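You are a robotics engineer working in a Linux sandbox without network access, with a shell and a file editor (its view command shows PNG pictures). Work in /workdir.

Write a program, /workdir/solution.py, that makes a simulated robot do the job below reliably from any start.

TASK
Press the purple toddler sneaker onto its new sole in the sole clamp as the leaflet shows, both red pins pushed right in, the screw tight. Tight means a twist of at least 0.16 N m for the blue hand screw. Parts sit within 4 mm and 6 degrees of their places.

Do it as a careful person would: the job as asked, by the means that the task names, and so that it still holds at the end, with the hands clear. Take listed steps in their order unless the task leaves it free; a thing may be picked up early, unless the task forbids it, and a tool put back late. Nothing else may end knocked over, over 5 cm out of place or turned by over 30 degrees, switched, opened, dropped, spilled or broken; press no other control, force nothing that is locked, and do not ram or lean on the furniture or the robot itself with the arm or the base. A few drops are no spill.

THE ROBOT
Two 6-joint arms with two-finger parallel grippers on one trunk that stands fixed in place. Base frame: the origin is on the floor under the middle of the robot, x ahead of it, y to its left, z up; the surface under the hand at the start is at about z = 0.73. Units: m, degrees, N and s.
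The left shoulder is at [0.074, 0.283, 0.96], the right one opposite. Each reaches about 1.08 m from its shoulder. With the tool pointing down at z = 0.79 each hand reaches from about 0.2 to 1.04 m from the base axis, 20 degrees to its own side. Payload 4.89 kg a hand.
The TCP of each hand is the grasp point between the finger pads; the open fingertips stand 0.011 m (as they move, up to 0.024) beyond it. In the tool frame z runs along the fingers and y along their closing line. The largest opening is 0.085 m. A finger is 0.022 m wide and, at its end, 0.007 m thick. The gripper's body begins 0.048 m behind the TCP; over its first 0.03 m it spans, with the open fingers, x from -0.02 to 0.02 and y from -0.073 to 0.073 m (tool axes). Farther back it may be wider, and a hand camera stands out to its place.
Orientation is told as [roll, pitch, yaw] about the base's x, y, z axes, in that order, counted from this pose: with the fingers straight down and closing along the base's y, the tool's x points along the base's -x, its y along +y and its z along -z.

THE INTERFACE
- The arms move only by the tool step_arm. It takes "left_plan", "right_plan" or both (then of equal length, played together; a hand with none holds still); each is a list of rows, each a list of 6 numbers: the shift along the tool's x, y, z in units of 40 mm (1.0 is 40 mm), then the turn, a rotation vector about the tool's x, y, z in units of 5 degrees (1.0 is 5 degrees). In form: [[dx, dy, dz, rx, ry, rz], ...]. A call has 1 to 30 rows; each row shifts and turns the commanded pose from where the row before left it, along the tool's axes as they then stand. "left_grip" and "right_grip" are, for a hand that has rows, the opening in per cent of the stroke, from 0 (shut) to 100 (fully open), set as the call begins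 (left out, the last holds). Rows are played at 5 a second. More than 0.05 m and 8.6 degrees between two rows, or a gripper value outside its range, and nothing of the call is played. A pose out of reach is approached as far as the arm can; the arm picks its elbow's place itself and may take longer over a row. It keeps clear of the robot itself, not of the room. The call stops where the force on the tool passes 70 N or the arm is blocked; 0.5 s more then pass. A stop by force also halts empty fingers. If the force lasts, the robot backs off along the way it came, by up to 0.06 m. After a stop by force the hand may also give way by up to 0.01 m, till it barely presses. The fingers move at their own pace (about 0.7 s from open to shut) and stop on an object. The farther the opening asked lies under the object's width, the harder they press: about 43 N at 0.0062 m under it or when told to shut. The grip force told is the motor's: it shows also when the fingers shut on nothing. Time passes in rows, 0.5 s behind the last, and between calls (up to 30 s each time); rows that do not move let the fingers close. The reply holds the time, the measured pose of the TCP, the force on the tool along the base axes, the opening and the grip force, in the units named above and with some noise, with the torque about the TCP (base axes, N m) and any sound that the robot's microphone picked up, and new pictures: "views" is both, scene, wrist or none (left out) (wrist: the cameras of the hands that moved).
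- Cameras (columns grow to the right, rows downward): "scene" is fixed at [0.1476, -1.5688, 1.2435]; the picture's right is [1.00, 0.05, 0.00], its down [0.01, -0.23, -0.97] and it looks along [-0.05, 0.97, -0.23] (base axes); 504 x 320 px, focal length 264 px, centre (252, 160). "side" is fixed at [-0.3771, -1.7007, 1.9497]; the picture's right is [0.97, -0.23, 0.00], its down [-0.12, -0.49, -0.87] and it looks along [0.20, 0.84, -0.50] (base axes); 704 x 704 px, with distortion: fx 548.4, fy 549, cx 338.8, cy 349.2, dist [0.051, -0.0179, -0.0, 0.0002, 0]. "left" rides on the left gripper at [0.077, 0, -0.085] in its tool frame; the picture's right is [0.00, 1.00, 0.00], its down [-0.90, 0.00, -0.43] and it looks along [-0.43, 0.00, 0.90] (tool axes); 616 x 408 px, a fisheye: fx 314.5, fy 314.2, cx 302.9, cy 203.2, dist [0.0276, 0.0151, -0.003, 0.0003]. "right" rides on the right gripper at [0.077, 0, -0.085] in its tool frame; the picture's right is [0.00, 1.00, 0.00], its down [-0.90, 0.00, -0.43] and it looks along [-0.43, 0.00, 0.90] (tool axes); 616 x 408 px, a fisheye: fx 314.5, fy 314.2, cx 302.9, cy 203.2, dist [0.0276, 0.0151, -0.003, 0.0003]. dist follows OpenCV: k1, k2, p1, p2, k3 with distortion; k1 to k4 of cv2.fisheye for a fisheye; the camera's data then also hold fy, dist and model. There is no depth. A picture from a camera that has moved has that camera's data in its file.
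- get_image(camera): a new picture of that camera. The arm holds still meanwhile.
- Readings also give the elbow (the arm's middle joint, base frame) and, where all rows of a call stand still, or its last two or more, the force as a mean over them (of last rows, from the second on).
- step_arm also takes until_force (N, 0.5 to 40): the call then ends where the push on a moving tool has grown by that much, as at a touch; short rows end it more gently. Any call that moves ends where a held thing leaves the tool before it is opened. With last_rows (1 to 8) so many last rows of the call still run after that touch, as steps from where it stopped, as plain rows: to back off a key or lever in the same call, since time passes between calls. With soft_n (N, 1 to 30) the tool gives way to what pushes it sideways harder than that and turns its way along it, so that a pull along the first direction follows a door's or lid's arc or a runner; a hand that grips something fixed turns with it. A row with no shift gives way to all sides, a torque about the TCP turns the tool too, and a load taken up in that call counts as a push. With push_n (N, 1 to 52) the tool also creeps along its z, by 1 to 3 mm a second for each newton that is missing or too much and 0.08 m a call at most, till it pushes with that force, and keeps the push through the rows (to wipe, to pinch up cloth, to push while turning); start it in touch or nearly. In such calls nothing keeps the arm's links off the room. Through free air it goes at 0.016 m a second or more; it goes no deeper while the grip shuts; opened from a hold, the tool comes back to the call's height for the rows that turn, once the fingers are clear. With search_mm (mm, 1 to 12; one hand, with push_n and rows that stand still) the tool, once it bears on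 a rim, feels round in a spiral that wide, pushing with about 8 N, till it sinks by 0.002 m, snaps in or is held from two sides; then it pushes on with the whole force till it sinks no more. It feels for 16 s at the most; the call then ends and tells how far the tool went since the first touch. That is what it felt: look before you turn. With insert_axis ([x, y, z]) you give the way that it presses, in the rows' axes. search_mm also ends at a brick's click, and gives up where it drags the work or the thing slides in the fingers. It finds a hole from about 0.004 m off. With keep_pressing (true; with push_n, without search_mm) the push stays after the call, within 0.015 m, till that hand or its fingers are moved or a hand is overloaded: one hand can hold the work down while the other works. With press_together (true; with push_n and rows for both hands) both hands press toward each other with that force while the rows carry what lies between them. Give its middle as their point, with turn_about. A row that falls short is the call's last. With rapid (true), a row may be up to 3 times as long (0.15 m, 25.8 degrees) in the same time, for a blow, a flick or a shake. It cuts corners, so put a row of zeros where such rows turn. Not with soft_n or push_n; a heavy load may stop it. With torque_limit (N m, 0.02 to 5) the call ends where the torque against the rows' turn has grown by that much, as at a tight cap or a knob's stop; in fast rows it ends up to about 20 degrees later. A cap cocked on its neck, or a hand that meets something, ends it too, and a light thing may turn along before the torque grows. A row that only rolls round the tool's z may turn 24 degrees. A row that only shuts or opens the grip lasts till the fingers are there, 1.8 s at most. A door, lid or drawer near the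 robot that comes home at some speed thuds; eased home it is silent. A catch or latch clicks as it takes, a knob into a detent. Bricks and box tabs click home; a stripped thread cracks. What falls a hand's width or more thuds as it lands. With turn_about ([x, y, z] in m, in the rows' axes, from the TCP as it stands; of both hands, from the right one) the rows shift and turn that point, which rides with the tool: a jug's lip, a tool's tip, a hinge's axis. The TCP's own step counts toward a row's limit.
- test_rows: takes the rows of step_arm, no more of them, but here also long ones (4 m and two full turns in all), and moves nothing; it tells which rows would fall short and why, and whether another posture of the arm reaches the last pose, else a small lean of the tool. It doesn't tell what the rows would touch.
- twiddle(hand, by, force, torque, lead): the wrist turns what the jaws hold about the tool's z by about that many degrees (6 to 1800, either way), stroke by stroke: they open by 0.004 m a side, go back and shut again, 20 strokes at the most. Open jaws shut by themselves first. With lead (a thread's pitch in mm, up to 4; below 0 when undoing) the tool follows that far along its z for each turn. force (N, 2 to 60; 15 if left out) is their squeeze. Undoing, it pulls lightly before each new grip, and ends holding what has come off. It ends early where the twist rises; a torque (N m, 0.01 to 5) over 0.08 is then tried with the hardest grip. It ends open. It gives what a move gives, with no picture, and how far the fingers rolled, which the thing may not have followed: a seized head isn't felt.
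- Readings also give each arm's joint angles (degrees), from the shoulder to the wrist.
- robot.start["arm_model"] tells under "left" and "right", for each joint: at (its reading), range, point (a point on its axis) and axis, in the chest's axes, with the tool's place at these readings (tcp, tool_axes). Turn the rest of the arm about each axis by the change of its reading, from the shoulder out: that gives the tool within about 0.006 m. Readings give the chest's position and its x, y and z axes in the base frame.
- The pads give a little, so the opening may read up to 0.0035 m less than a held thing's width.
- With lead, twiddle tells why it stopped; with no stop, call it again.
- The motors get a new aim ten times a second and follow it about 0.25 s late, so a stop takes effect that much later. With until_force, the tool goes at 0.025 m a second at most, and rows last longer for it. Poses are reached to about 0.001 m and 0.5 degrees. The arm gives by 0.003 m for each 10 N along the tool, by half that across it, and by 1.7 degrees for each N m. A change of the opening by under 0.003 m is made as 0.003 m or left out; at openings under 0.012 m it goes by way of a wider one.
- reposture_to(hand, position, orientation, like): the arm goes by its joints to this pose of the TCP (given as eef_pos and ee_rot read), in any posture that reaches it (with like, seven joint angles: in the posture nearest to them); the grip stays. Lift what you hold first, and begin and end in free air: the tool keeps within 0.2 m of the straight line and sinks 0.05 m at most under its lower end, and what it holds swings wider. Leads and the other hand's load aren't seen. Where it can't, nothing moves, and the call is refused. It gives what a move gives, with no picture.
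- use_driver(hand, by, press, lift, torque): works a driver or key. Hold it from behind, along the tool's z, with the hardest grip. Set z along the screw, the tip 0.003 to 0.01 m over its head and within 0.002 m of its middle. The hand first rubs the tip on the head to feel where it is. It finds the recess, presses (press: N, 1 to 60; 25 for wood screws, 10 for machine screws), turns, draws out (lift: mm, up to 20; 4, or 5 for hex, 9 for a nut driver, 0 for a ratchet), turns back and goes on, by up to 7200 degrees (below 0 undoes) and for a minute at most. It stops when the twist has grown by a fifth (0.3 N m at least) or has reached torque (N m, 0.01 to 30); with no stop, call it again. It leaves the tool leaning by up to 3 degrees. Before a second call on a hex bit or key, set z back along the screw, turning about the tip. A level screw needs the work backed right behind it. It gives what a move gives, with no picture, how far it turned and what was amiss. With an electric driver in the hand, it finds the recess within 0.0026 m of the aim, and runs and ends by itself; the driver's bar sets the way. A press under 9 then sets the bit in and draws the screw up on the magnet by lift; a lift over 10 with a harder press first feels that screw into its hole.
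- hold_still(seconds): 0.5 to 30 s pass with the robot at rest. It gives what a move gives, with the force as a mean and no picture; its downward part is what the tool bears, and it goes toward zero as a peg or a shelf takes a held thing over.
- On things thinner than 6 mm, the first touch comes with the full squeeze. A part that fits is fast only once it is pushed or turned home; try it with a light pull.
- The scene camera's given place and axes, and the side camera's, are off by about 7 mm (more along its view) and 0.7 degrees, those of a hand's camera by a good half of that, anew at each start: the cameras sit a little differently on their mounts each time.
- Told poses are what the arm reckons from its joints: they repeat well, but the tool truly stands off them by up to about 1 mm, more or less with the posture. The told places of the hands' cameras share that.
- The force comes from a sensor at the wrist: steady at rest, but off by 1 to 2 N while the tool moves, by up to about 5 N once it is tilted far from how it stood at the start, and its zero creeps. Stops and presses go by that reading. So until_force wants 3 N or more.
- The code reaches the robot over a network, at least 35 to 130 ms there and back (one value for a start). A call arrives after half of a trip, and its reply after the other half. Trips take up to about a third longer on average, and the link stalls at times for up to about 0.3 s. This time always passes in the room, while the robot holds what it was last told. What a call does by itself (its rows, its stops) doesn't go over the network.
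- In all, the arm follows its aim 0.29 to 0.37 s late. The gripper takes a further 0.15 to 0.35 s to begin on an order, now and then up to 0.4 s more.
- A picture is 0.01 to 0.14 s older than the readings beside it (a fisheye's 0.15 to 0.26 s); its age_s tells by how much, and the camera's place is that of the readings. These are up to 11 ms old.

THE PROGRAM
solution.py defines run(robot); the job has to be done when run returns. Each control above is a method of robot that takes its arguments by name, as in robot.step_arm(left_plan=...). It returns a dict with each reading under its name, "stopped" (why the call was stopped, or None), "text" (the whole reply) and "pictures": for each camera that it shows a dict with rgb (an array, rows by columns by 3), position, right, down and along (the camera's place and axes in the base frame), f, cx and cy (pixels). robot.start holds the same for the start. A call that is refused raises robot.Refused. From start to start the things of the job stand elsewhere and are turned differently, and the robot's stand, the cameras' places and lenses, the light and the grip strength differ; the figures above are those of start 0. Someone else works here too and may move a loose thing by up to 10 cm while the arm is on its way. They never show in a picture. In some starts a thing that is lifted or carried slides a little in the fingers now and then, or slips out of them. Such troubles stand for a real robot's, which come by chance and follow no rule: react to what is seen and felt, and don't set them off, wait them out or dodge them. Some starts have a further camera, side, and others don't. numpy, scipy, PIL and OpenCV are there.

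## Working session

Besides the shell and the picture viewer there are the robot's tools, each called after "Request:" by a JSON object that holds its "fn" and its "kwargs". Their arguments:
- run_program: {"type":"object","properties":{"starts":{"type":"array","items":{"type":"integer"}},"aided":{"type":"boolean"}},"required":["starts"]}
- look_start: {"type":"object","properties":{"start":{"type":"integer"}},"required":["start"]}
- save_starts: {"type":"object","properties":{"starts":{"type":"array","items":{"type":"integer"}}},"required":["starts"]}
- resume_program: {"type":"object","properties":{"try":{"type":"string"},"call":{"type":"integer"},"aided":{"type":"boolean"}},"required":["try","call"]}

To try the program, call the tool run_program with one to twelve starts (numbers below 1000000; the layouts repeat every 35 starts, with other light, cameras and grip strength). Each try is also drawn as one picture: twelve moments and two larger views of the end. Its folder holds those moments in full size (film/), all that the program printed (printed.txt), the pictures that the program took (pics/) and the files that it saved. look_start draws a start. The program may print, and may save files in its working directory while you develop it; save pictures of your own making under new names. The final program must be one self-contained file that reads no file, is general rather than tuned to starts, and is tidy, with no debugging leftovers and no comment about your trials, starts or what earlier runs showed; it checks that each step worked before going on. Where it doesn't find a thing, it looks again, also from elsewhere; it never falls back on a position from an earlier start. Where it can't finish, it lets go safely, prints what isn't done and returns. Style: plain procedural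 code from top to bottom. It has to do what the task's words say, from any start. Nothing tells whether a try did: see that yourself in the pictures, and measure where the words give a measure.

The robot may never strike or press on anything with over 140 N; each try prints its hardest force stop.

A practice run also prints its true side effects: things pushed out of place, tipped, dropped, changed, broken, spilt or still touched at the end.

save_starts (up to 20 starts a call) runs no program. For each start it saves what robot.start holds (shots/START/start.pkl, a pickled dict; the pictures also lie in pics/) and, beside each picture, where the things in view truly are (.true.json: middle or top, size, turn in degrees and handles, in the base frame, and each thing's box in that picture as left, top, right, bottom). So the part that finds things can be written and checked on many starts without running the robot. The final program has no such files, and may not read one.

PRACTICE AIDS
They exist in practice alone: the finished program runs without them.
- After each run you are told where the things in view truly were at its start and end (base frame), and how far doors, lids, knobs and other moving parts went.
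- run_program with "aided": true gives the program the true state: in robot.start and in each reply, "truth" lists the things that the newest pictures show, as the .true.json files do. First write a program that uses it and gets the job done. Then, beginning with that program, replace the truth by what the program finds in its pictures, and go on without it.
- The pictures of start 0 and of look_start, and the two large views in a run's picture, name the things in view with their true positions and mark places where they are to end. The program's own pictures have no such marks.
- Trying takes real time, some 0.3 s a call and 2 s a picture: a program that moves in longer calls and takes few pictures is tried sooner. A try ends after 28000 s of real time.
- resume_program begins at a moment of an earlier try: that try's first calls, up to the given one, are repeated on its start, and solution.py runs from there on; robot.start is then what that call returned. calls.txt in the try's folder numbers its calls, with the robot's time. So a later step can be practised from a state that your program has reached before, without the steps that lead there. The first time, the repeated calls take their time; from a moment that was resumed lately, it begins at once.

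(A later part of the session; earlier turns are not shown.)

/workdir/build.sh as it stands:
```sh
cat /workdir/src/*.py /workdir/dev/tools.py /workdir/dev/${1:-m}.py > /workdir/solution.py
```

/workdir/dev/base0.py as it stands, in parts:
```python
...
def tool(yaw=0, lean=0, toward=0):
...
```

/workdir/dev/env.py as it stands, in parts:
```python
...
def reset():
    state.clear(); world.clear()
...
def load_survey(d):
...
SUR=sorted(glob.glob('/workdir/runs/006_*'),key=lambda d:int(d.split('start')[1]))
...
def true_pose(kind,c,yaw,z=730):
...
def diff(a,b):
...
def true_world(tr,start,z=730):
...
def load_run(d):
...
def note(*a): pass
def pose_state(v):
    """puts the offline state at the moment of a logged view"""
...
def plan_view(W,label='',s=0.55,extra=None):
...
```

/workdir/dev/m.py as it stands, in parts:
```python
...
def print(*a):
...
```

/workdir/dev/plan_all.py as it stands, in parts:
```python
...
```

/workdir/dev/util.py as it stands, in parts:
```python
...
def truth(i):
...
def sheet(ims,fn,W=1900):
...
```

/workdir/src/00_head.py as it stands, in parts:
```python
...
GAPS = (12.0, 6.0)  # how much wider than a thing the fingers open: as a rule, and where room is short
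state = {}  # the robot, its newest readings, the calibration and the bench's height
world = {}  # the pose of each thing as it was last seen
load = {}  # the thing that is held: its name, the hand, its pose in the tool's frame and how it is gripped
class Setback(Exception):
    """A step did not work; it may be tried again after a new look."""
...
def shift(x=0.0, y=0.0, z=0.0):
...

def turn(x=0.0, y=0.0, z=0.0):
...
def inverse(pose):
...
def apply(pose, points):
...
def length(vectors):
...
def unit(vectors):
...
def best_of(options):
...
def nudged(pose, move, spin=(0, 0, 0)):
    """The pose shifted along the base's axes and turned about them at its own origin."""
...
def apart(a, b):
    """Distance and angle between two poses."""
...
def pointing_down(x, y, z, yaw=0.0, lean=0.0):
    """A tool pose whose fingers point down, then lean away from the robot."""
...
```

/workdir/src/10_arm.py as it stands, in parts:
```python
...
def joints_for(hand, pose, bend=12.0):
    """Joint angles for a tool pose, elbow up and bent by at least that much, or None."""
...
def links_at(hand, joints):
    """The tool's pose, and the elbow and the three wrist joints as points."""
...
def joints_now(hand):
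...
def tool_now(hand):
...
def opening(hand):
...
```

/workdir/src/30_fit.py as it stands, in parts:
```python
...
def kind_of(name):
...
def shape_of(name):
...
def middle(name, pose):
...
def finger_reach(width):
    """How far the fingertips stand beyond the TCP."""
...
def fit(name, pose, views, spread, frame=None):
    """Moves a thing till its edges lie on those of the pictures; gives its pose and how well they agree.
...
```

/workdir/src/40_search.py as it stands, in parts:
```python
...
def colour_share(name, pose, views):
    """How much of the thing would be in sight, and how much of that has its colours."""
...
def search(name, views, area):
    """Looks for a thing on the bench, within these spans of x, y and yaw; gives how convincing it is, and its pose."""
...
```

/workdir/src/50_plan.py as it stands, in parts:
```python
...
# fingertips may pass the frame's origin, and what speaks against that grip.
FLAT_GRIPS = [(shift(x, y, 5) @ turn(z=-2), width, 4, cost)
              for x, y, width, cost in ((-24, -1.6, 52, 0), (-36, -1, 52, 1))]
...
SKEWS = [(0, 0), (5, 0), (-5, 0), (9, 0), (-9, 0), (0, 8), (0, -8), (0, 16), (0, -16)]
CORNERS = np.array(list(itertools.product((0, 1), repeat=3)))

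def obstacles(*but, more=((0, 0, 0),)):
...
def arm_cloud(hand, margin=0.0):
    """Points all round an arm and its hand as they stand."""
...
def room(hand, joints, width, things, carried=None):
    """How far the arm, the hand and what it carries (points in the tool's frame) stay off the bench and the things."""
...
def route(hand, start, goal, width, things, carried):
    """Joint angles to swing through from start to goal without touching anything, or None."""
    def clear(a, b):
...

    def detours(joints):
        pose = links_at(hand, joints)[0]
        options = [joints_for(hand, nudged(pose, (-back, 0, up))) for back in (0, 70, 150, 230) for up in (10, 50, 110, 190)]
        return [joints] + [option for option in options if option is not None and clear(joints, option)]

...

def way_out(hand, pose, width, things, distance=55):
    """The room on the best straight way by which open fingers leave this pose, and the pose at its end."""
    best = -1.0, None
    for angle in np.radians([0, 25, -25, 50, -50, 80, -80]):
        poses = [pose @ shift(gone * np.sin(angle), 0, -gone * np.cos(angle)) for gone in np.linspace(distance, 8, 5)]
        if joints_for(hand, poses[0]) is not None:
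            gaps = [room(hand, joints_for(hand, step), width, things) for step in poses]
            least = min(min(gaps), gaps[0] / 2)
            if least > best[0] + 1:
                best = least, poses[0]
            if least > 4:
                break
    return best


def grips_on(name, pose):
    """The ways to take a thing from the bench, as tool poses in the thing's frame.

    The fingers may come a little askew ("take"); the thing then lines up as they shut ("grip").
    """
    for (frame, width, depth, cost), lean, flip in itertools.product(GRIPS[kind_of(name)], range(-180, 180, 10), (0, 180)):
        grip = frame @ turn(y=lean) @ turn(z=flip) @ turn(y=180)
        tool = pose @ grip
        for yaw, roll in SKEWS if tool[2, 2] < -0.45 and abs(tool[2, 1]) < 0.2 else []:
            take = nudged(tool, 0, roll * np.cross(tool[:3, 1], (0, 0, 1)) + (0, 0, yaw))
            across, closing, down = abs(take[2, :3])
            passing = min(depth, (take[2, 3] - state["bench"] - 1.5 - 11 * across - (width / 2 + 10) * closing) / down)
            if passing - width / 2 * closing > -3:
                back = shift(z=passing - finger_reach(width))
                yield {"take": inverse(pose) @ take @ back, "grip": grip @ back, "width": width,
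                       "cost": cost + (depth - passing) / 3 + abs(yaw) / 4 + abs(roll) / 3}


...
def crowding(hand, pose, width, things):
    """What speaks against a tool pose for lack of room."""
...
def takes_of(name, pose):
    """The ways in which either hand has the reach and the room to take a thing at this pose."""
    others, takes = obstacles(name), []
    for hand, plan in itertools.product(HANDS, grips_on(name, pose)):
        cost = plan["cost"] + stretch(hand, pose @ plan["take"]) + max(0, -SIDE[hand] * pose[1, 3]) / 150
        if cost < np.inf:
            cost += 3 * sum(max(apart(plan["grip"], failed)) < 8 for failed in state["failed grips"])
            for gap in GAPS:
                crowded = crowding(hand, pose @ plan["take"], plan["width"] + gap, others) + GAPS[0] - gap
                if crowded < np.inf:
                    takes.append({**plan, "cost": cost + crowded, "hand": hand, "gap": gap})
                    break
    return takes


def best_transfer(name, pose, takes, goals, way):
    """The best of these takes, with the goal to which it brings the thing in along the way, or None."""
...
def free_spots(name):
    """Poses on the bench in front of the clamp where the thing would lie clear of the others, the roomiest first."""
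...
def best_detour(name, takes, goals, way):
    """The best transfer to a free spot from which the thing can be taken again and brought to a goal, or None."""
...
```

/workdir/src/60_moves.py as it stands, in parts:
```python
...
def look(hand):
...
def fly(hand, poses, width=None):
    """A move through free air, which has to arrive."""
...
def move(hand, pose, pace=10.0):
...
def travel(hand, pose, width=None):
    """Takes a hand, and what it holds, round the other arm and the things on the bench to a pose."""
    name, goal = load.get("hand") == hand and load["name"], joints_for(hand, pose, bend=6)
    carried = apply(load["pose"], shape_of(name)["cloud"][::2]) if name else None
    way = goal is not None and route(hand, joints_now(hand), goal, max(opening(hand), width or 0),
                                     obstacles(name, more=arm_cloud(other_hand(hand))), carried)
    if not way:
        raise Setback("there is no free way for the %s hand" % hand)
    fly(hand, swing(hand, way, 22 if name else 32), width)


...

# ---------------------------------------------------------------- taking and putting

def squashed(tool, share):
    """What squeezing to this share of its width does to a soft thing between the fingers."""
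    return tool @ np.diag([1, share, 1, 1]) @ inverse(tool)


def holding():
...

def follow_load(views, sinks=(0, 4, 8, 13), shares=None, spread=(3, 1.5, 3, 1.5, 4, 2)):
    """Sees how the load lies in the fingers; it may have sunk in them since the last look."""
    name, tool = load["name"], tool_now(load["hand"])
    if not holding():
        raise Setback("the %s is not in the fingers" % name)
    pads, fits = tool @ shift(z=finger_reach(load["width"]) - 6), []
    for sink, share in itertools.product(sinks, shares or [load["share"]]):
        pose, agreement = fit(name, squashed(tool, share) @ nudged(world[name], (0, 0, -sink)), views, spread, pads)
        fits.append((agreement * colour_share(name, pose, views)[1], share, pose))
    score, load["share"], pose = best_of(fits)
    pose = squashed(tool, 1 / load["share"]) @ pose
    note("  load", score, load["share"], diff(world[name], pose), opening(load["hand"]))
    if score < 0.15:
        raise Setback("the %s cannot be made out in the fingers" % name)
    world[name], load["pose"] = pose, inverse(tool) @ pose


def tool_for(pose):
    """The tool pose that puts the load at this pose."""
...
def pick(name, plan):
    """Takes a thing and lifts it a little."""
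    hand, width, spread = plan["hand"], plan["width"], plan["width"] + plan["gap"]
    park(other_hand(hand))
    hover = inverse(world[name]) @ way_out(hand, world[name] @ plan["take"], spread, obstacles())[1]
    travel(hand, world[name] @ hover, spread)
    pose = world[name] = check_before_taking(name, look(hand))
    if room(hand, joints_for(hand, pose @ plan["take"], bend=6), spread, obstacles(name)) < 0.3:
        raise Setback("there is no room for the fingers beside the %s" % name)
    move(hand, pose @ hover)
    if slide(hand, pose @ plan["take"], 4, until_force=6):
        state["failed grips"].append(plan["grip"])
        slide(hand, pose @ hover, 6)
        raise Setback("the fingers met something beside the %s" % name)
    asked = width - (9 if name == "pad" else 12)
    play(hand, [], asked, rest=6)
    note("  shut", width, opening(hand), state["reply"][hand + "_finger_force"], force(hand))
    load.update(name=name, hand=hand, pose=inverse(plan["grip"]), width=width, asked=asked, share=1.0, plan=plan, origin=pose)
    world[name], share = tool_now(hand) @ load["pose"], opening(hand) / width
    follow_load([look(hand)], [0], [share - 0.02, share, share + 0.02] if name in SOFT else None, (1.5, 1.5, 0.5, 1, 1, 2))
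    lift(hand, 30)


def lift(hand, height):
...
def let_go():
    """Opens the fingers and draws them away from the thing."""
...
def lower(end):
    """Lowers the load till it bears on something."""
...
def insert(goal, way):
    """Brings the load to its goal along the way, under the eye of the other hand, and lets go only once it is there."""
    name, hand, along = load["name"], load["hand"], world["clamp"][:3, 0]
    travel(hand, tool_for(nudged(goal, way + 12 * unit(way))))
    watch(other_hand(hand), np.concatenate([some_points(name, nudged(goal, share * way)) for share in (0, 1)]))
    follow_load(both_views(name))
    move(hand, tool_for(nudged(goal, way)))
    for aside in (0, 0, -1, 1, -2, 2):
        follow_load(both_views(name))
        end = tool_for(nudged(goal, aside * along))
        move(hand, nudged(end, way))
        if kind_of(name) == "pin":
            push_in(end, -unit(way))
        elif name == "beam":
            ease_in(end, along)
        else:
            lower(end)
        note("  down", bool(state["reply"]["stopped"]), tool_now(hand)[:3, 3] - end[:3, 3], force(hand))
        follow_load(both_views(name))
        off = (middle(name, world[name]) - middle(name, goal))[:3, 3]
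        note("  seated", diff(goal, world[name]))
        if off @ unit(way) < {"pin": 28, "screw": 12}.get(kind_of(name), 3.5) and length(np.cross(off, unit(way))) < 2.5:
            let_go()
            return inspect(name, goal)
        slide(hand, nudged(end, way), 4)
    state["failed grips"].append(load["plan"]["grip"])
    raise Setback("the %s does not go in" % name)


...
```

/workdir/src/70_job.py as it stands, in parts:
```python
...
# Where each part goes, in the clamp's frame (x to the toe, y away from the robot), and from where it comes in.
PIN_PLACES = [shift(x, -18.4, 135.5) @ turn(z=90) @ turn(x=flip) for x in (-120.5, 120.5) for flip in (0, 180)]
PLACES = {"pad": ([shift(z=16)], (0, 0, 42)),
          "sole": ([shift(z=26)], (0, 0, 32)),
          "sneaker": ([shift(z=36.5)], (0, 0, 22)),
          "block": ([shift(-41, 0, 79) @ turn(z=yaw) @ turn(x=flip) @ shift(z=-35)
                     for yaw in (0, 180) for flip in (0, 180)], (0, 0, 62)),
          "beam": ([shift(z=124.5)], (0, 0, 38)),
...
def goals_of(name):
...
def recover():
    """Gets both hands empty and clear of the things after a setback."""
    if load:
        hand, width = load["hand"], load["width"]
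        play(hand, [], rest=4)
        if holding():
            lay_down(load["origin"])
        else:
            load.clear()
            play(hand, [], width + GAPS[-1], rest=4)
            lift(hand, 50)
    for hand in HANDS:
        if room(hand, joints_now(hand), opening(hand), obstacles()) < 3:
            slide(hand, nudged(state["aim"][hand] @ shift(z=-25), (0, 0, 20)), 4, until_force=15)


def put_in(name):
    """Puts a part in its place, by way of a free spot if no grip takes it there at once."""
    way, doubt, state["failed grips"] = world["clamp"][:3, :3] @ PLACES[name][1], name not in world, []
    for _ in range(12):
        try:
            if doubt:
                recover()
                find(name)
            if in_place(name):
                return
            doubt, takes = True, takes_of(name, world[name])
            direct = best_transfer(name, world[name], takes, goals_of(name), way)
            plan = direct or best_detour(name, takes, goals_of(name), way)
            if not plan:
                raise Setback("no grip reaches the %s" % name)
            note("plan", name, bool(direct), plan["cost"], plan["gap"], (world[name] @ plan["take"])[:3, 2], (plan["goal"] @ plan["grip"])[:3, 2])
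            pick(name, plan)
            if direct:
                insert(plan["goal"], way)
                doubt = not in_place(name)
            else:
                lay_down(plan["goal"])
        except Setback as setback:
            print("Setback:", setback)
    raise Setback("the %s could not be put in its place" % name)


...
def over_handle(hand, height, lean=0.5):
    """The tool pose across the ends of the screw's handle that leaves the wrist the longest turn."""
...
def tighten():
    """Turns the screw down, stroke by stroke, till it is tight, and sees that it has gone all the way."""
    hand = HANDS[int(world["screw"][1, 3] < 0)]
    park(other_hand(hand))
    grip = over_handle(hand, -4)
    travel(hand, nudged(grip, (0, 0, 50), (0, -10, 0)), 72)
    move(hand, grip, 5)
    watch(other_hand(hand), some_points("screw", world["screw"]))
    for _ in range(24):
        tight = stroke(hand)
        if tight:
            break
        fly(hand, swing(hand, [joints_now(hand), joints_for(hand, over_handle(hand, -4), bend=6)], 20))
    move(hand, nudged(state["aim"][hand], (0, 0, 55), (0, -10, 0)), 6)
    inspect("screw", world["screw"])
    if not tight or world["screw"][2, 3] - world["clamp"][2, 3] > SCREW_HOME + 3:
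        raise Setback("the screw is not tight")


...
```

View /workdir/v/a.png

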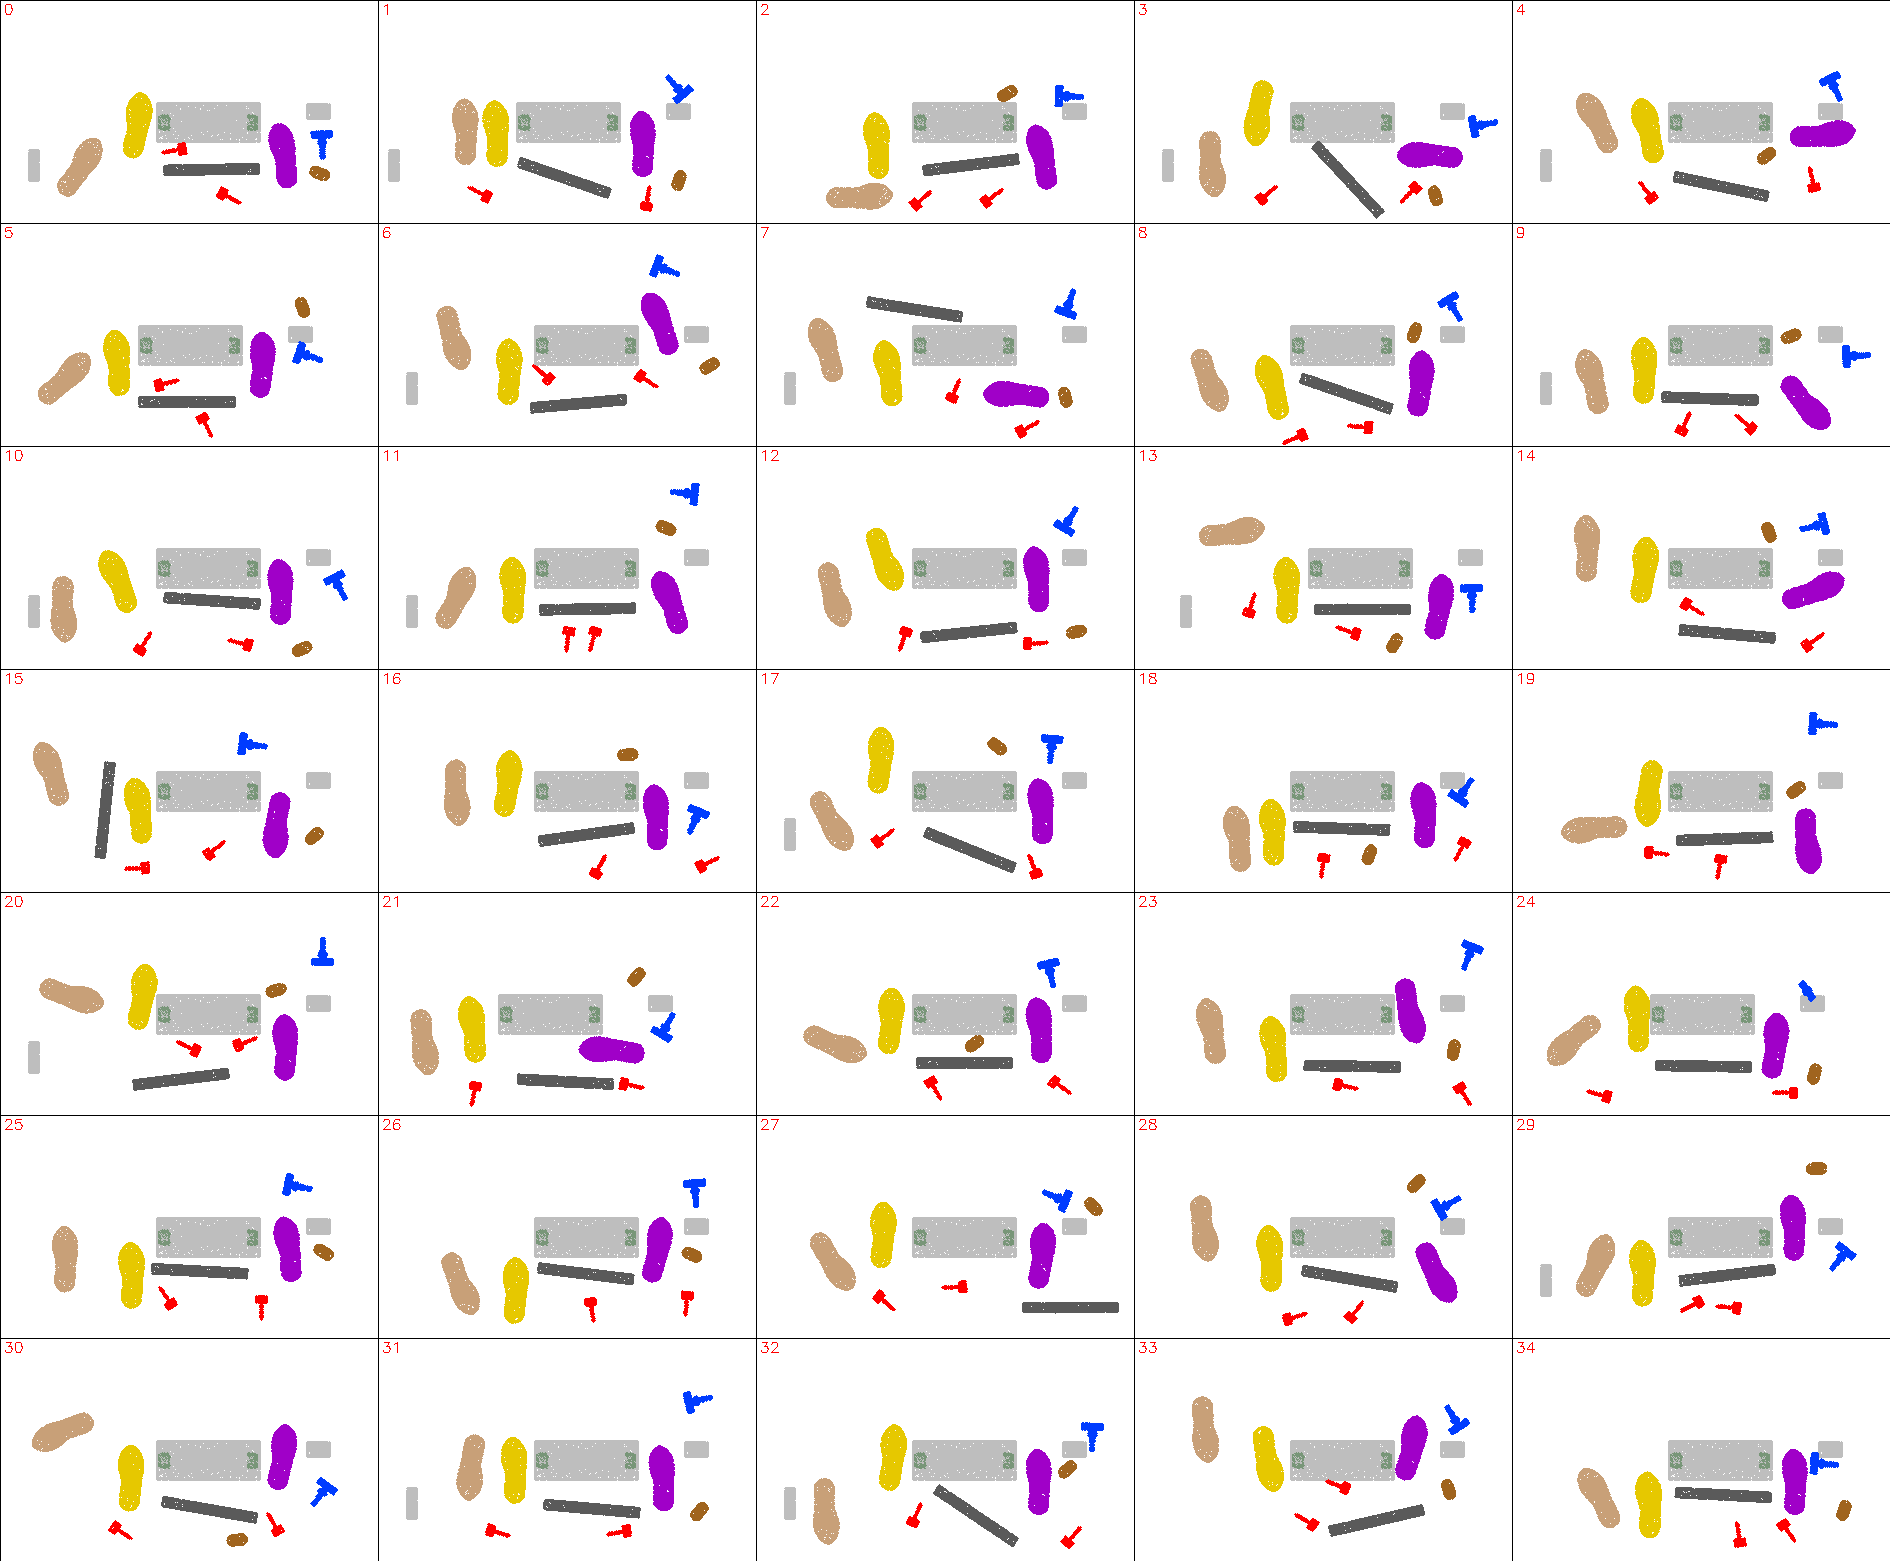

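```bash
cd /workdir && cat > /tmp/t.py <<'E'
exec(open('/workdir/dev/env.py').read())
from util import truth
reset(); print(state['arm'])
for d in SUR:
    V,tr=load_survey(d); print(d,[(t['centre'],t['yaw']) for t in tr if 'leaflet' in t['name']])
world.update(true_world(truth(6),6)); P=world['screw']; print(P)
o=obstacles('screw')
for g in grips_on('screw',P):
    T=P@g['take']; j=joints_for('right',T,0)
    if j is not None: print(g['width'],T[:3,2],T[:3,3],j,'%.1f'%room('right',j,g['width']+12,o),'%.1f'%g['cost'])
for lean in range(0,80,10):
    print(lean,[max([x for x in range(800,1300,5) if joints_for('right',pointing_down(x,y,745,0,lean),b) is not None],default=0) for y in (-400,-250,-100) for b in (16,6)])
E
python /tmp/t.py
```

```text
{'left': {'base': array([ 60.2, 419.9, 960. ]), 'upper': np.float64(425.0519002748571), 'fore': np.float64(391.97788466242895), 'offset': np.float64(-133.97839000000002), 'wrist': np.float64(100.0145799999999), 'tool': np.float64(242.02093)}, 'right': {'base': array([  60.2, -420.1,  960. ]), 'upper': np.float64(424.9406149029593), 'fore': np.float64(391.9459532290789), 'offset': np.float64(134.0012), 'wrist': np.float64(99.94828000000003), 'tool': np.float64(242.05105000000003)}}
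/workdir/runs/006_start0 [([1.059, -0.143, 0.863], -86.0)]
/workdir/runs/006_start1 [([1.059, 0.156, 0.863], -85.0)]
/workdir/runs/006_start2 [([1.101, 0.04, 0.863], -92.0)]
/workdir/runs/006_start4 [([1.106, 0.017, 0.863], -79.0)]
/workdir/runs/006_start5 [([1.109, 0.006, 0.863], -75.0)]
/workdir/runs/006_start7 [([1.104, -0.039, 0.863], -90.0)]
/workdir/runs/006_start9 [([1.099, 0.004, 0.863], -108.0)]
/workdir/runs/006_start10 [([1.064, 0.018, 0.863], -84.0)]
/workdir/runs/006_start12 [([1.124, -0.017, 0.863], -99.0)]
/workdir/runs/006_start15 [([1.154, -0.033, 0.863], -90.0)]
/workdir/runs/006_start24 [([1.112, 0.146, 0.863], -89.0)]
/workdir/runs/006_start31 [([1.084, 0.086, 0.863], -90.0)]
[[   0.04    0.93    0.36 1080.5 ]
 [   0.11   -0.36    0.93 -213.65]
 [   0.99    0.     -0.12  738.8 ]
 [   0.      0.      0.      1.  ]]
14 [ 0.72 -0.26 -0.64] [1039.01 -198.02  755.86] [ 10.55  82.94  33.14 161.77 113.07  22.16] -52.1 9.1
14 [ 0.72 -0.26 -0.64] [1039.01 -198.02  755.86] [  10.55   82.94   33.14  161.77  113.07 -157.84] -52.1 9.1
14 [ 0.6  -0.22 -0.77] [1043.32 -199.7   757.51] [  9.33  82.2   27.76 146.19 108.29  24.65] -40.8 8.4
14 [ 0.6  -0.22 -0.77] [1043.32 -199.7   757.51] [   9.33   82.2    27.76  146.19  108.29 -155.35] -40.8 8.4
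14 [ 0.47 -0.21 -0.86] [1046.59 -199.94  759.97] [  8.77  89.69   6.02 122.29 106.02  15.08] -18.0 8.0
14 [ 0.47 -0.17 -0.87] [1047.43 -201.29  758.38] [  8.06  87.03  11.72 125.9  103.32  26.08] -14.9 7.7
14 [ 0.51 -0.05 -0.86] [1045.1  -203.67  760.41] [  6.29  80.49  26.35 137.42  96.34  27.94] -0.6 11.3
14 [ 0.47 -0.21 -0.86] [1046.59 -199.94  759.97] [   8.77   89.69    6.02  122.29  106.02 -164.92] -18.0 8.0
14 [ 0.47 -0.17 -0.87] [1047.43 -201.29  758.38] [   8.06   87.03   11.72  125.9   103.32 -153.92] -14.9 7.7
14 [ 0.51 -0.05 -0.86] [1045.1  -203.67  760.41] [   6.29   80.49   26.35  137.42   96.34 -152.06] -0.6 11.3
0 [975, 985, 960, 965, 920, 925]
10 [1015, 1025, 1000, 1010, 960, 965]
20 [1055, 1060, 1035, 1045, 995, 1000]
30 [1080, 1090, 1065, 1075, 1025, 1030]
40 [1105, 1110, 1085, 1095, 1045, 1050]
50 [1115, 1120, 1100, 1105, 1055, 1065]
60 [1115, 1125, 1100, 1105, 1055, 1060]
70 [1105, 1115, 1090, 1095, 1045, 1050]
```

```bash
cd /workdir && python - <<'E'
import re
p='src/50_plan.py'; s=open(p).read()
a=s.index('FLAT_GRIPS = '); b=s.index('CORNERS = ')
s=s[:a]+'''FLAT_GRIPS = [(shift(x, y, 5) @ turn(z=yaw), width, 4, cost) for x, y, yaw, width, cost in (
    (-24, -1.6, -2, 52, 0), (-36, -1, -2, 52, 1), (-52, 0, -1, 52, 3), (-70, 0, 0, 51, 5), (38, 0.7, 0, 66.5, 3), (52, 0.9, 0, 66, 5))]
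GRIPS = {"pad": FLAT_GRIPS,
         "sole": FLAT_GRIPS,
         "sneaker": [(shift(-24, -1.7, 20) @ turn(z=-2), 56, 14, 0), (shift(-36, -1, 20) @ turn(z=-2), 56, 14, 1),
                     (shift(36, 0, 10), 64, 8, 3), (shift(-24, -1.7, 30) @ turn(z=-2), 54, 10, 4), (shift(-62, 0, 30), 52, 10, 5)],
         "block": [(shift(z=z), 27, 10, 0) for z in (10, 60)] + [(shift(z=z) @ turn(z=90), 52, 12, 3) for z in (15, 28, 42, 55)],
         "beam": [(shift(x, 0, 11), 24, 9, abs(x) / 15) for x in (-3, 15, 35, -75)],
         "pin": [(shift(-15), 28, 8, 0), (shift(-9), 28, 8, 1), (shift(-15) @ turn(x=90), 18, 10, 2),
                 *((shift(-9, y) @ turn(z=90), 18, 8, 4) for y in (-17, 17))],
         "screw": [(shift(), 56, 8, 0), (shift(z=-38), 11, 6, 6),
                   *((shift(y=y) @ turn(x=90), 14, 8, abs(y) / 2 - 9) for y in (-30, -24, 24, 30))]}
SOFT = ("pad", "sole", "sneaker")
SKEWS = [(yaw, 0) for yaw in (0, 5, -5, 9, -9)] + [(0, roll) for roll in (8, -8, 16, -16)]
NARROW_SKEWS = SKEWS + [(yaw, 0) for yaw in (18, -18, 28, -28)]
'''+s[b:]
a=s.index('    def detours(joints):'); b=s.index('def way_out')
s=s[:a]+'''    def shortened(way):
        if len(way) < 3:
            return way
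        last = next((i for i in range(len(way) - 1, 1, -1) if clear(way[0], way[i])), 1)
        return way[:1] + shortened(way[last:])

    ends = [(end, max(2, room(hand, end, width, things, carried))) for end in (start, goal)]
    if clear(start, goal):
        return [start, goal]
    chance, trees = np.random.default_rng(0), ([[start]], [[goal]])
    for attempt in range(1500):
        growing, other = trees[attempt % 2], trees[1 - attempt % 2]
        way = growing[int(len(growing) * chance.random() ** 2)]
        step = chance.random() * chance.normal((-70, 0, 90, 0, 0, 0), np.array([70, 70, 60, 8, 8, 8]) * min(1, 0.3 + attempt / 60))
        joints = joints_for(hand, nudged(links_at(hand, way[-1])[0], step[:3], step[3:]), bend=8)
        if joints is not None and clear(way[-1], joints):
            growing.append(way + [joints])
            for rest in other[:1] + other[1:][-2:]:
                if clear(joints, rest[-1]):
                    return shortened((growing[-1] + rest[::-1])[::1 - 2 * (attempt % 2)])
    return None


'''+s[b:]
s=s.replace('''        for yaw, roll in SKEWS if tool[2, 2] < -0.45 and abs(tool[2, 1]) < 0.2 else []:
''','''        if tool[2, 2] > -0.45 or abs(tool[2, 1]) > 0.5:
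            continue
        for yaw, roll in SKEWS if width > 20 else NARROW_SKEWS:
''')
s=s.replace('''"grip": grip @ back, "width": width,
''','''"grip": grip @ back, "width": width, "play": max(0, abs(yaw) - 9) / 2,
''')
s=s.replace('''                crowded = crowding(hand, pose @ plan["take"], plan["width"] + gap, others) + GAPS[0] - gap
                if crowded < np.inf:
                    takes.append({**plan, "cost": cost + crowded, "hand": hand, "gap": gap})''','''                crowded = crowding(hand, pose @ plan["take"], plan["width"] + plan["play"] + gap, others) + GAPS[0] - gap
                if crowded < np.inf:
                    takes.append({**plan, "cost": cost + crowded, "hand": hand, "gap": plan["play"] + gap})''')
open(p,'w').write(s)
E
cat > dev/cover.py <<'E'
# cover.py seed count [names]
exec(open('/workdir/dev/env.py').read())
from util import truth
reset(); WS=[true_world(truth(i),i) for i in range(35)]
def gap2(W,a,b): return cKDTree(apply(W[a],shape_of(a)['cloud'])[:,:2]).query(apply(W[b],shape_of(b)['cloud'])[:,:2])[0].min()
def layout(seed):
    r=np.random.default_rng(seed); W={k:WS[0][k] for k in('clamp','stand','brush')}
    W['leaflet']=true_pose('',(r.uniform(1.06,1.15),r.normal(0.02,0.08)),r.normal(-90,9))
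    for n in PLACES:
        while True:
            S=WS[r.integers(35)]; P=W['clamp']@inverse(S['clamp'])@S[n]
            a=r.uniform(0,6.3); d=r.uniform(40,100) if r.random()<0.1 else r.uniform(0,20)
            W[n]=nudged(P,(d*np.cos(a),d*np.sin(a),0),(0,0,r.uniform(0,360) if n in('block','screw','first pin','second pin') else r.normal(0,8)))
            c=middle(n,W[n])[:3,3]
            if c[0]>610 and c[0]<1085 and all(gap2(W,n,o)>(14 if o in PLACES else 3.5) for o in W if o!=n): break
    return W
if __name__=='__main__':
    seed,count=int(sys.argv[1]),int(sys.argv[2]); bad=[]
    for i in range(seed,seed+count):
        reset(); world.update(layout(i)); out=[]; t=time.time()
        for name in PLACES:
            way=world['clamp'][:3,:3]@PLACES[name][1]; takes=takes_of(name,world[name])
            p=best_transfer(name,world[name],takes,goals_of(name),way); d=p or best_detour(name,takes,goals_of(name),way)
            if not p: out.append('%s:%s'%(name,'NONE(%d)'%len(takes) if not d else 'D%.0f'%d['cost']))
            if not d: bad.append((i,name,dict(world)))
            world[name]=p['goal'] if p else goals_of(name)[0]
        print(i,' '.join(out),'%.0fs'%(time.time()-t),flush=True)
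    pickle.dump(bad,open('/tmp/bad%d.pkl'%seed,'wb'))
E
export OMP_NUM_THREADS=1 OPENBLAS_NUM_THREADS=1; (timeout 570 python dev/cover.py 0 45 > /tmp/c0 2>&1 & timeout 570 python dev/cover.py 100 45 > /tmp/c1 2>&1; wait); cat /tmp/c0 /tmp/c1 | grep : | tr '\n' ';'; wc -l /tmp/c0 /tmp/c1
```

```text
10 screw:D6 22s;14 screw:D16 31s;20 sole:D4 11s;26 sole:D5 13s;30 sole:D4 15s;31 block:D4 22s;37 sole:D5 15s;42 sole:D6 11s;101 sole:D5 14s;111 block:D8 25s;114 sole:D6 11s;119 sole:D5 13s;137 second pin:D7 32s;139 pad:NONE(0) 12s; 45 /tmp/c0
 45 /tmp/c1
 90 total
```

```bash
cd /workdir && export OMP_NUM_THREADS=1 OPENBLAS_NUM_THREADS=1; (timeout 500 python dev/cover.py 200 40 > /tmp/c0 2>&1 & python dev/plan_all.py 0 0 6 24 33 19 11 15;  timeout 400 python dev/cover.py 300 30 > /tmp/c1 2>&1; wait); cat /tmp/c0 /tmp/c1 | grep NONE
cat > /tmp/t.py <<'E'
exec(open('/workdir/dev/env.py').read())
reset(); sheet([plan_view(W,'%d %s'%(i,n)) for f in glob.glob('/tmp/bad*.pkl') for i,n,W in pickle.load(open(f,'rb'))],'/workdir/v/a.png')
E
python /tmp/t.py
```

```text
0 pad:l2 sol:l3 sne:r0 blo:r0 bea:r1 fir:Dl5 sec:r1 scr:r4 29s
6 pad:l2 sol:l3 sne:r2 blo:r0 bea:r1 fir:l1 sec:r2 scr:Dr18 30s
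24 pad:l1 sol:Dl5 sne:r0 blo:r1 bea:l1 fir:l1 sec:r1 scr:r0 9s
33 pad:l3 sol:l1 sne:r12 blo:r0 bea:r1 fir:l1 sec:l19n scr:r7 14s
19 pad:l2 sol:Dl4 sne:r0 blo:r0 bea:r1 fir:l1 sec:r1 scr:r9 9s
11 pad:l2 sol:l3 sne:r0 blo:r0 bea:r1 fir:r1 sec:l2 scr:r9 7s
15 pad:l4 sol:l2 sne:r1 blo:r0 bea:l1 fir:l1 sec:r1 scr:r14 7s
```

View /workdir/v/a.png

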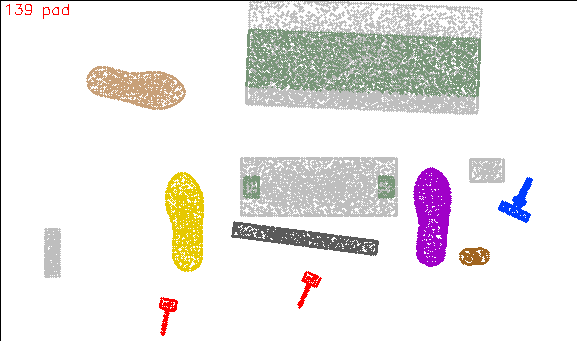

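```bash
cd /workdir && python - <<'E'
def edit(p,*pairs):
    s=open(p).read()
    for a,b in pairs:
        assert s.count(a)==1,(p,a,s.count(a)); s=s.replace(a,b)
    open(p,'w').write(s)
open('dev/ed.py','w').write('''def edit(p,*pairs):
    p='/workdir/'+p; s=open(p).read()
    for a,b in pairs:
        assert s.count(a)==1,(p,a,s.count(a)); s=s.replace(a,b)
    open(p,'w').write(s)
def func(p,name,new):
    import re
    p='/workdir/'+p; s=open(p).read(); m=re.search(r'^def %s\\(.*?(?=^\\S|\\Z)'%name,s,re.S|re.M); assert m,name
    open(p,'w').write(s[:m.start()]+(new.strip('\\n')+'\\n\\n\\n' if new else '')+s[m.end():])
''')
exec(open('dev/ed.py').read())
func('src/10_arm.py','swing','''
def swing(hand, start, goal, pace):
    """Poses on the way between two sets of joint angles, with a soft start and end."""
    dense = [links_at(hand, joints)[0] for joints in np.linspace(start, goal, int(abs(goal - start).max() * 4) + 9)]
    steps = np.array([apart(a, b) for a, b in zip(dense, dense[1:])])
    gone = np.r_[0, np.cumsum(np.maximum(steps[:, 0] / pace, steps[:, 1] / 7.5))]
    count = int(gone[-1]) + 3
    speed = np.minimum(1, np.minimum(np.arange(1, count + 1), np.arange(count, 0, -1)) / 3)
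    marks = np.searchsorted(gone, gone[-1] * np.cumsum(speed) / speed.sum() - 1e-9)
    return [dense[i] for i in marks]
''')
edit('src/60_moves.py',
('fly(hand, swing(hand, way, 22 if name else 32), width)','fly(hand, [pose for a, b in zip(way, way[1:]) for pose in swing(hand, a, b, 22 if name else 32)], width)'),
('''    asked = width - (9 if name == "pad" else 12)''','''    asked = max(0, width - (9 if name == "pad" else 12))'''),
('''    follow_load([look(hand)], [0], [share - 0.02, share, share + 0.02] if name in SOFT else None, (1.5, 1.5, 0.5, 1, 1, 2))''',
'''    follow_load([look(hand)], [world[name], pose], [share - 0.02, share, share + 0.02] if name in SOFT else None,
                (1.5, 1.5, 0.5, 1, 1, 2))'''),
('''    for aside in (0, 0, -1, 1, -2, 2):''','''    for aside in ASIDES:'''),
('''nudged(goal, aside * along))''','''nudged(goal, aside @ np.array([along, np.cross(along, unit(way))])))'''),
('''        if off @ unit(way) < {"pin": 28, "screw": 12}.get(kind_of(name), 3.5) and length(np.cross(off, unit(way))) < 2.5:''',
'''        short, beside = {"pin": (28, 5), "screw": (12, 4)}.get(kind_of(name), (3.5, 3))
        if off @ unit(way) < short and length(np.cross(off, unit(way))) < beside:'''),
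('''# ---------------------------------------------------------------- taking and putting
''','''# ---------------------------------------------------------------- taking and putting

# How far beside its place a part is offered, attempt by attempt: along the clamp, and across that.
ASIDES = [(0, 0), (0, 0), (-1, -1), (1, 1), (1, -1), (-1, 1), (0, -2), (0, 2)]

'''),
)
func('src/60_moves.py','follow_load','''
def follow_load(views, guesses=None, shares=None, spread=(3, 1.5, 3, 1.5, 4, 2)):
    """Sees how the load lies in the fingers; it may have sunk in them since the last look."""
    name, tool = load["name"], tool_now(load["hand"])
    if not holding():
        raise Setback("the %s is not in the fingers" % name)
    guesses = guesses or [nudged(world[name], (0, 0, -sink)) for sink in (0, 4, 8, 13)]
    pads, fits = tool @ shift(z=finger_reach(load["width"]) - 6), []
    for guess, share in itertools.product(guesses, shares or [load["share"]]):
        pose, agreement = fit(name, squashed(tool, share) @ guess, views, spread, pads)
        fits.append((agreement * colour_share(name, pose, views)[1] + 0.02 * (guess is guesses[0]), share, pose))
    score, load["share"], pose = best_of(fits)
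    pose = squashed(tool, 1 / load["share"]) @ pose
    note("  load", score, load["share"], diff(world[name], pose), opening(load["hand"]))
    if score < 0.17:
        raise Setback("the %s cannot be made out in the fingers" % name)
    world[name], load["pose"] = pose, inverse(tool) @ pose
''')
func('src/60_moves.py','lay_down','''
def lay_down(spots):
    """Puts the load on the first of these spots for which the hand has the reach and the room."""
    hand, things = load["hand"], obstacles(load["name"])
    spot = next((spot for spot in spots if min(room(hand, joints_for(hand, tool_for(nudged(spot, (0, 0, height)))),
                                                    load["width"] + GAPS[0], things) for height in (0, 30)) > 2), spots[-1])
    travel(hand, raised(hand, tool_for(spot), 30))
    lower(tool_for(spot))
    let_go()
''')
func('src/60_moves.py','lift','''
def raised(hand, pose, height):
    """A tool pose that much higher, and drawn back as far as the arm's reach demands."""
    poses = [nudged(pose, (-back * height, 0, height)) for back in (0, 0.15, 0.3, 0.6)]
    return next((pose for pose in poses if joints_for(hand, pose, bend=6) is not None), poses[-1])
''')
edit('src/60_moves.py',('    lift(hand, 30)\n','    move(hand, raised(hand, state["aim"][hand], 30), 6)\n'))
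edit('src/70_job.py',
('-18.4, 135.5)','-18.2, 135)'),('shift(z=36.5)','shift(z=37.3)'),
('lay_down(load["origin"])','lay_down(free_spots(load["name"]) + [load["origin"]])'),
('lay_down(plan["goal"])','lay_down([plan["goal"]] + free_spots(name))'),
('lift(hand, 50)','move(hand, raised(hand, state["aim"][hand], 50), 6)'),
('swing(hand, [joints_now(hand), joints_for(hand, over_handle(hand, -4), bend=6)], 20)','swing(hand, joints_now(hand), joints_for(hand, over_handle(hand, -4), bend=6), 20)'))
E
cat > /tmp/t.py <<'E'
exec(open('/workdir/dev/env.py').read())
V=load_run('019_start2'); v=V[49]; pose_state(v); h='right'
T=nudged(tool_now(h),(0,0,30)); j=joints_for(h,T,0)
things=obstacles('block',more=arm_cloud('left')); carried=apply(load['pose'],shape_of('block')['cloud'][::2])
G=tool_for(nudged(load['plan']['goal'],(0,0,74))); g=joints_for(h,G,6); t=time.time()
for w in route(h,j,g,27,things,carried): print(links_at(h,w)[0][:3,2:].T.ravel(),w)
print(time.time()-t)
E
python /tmp/t.py; sh build.sh
```

```text
[  -0.04    0.36   -0.93  940.4  -143.7   833.7 ] [ 3.5  74.2  17.9  90.82 68.66 63.47]
[   0.13    0.54   -0.83  956.29 -195.34  990.41] [-2.63 60.38 28.16 95.44 57.04 58.23]
[  0.     0.34  -0.94 860.48  16.22 920.81] [ 15.03  61.57  31.86  98.85  70.72 106.04]
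2.2025647163391113
```

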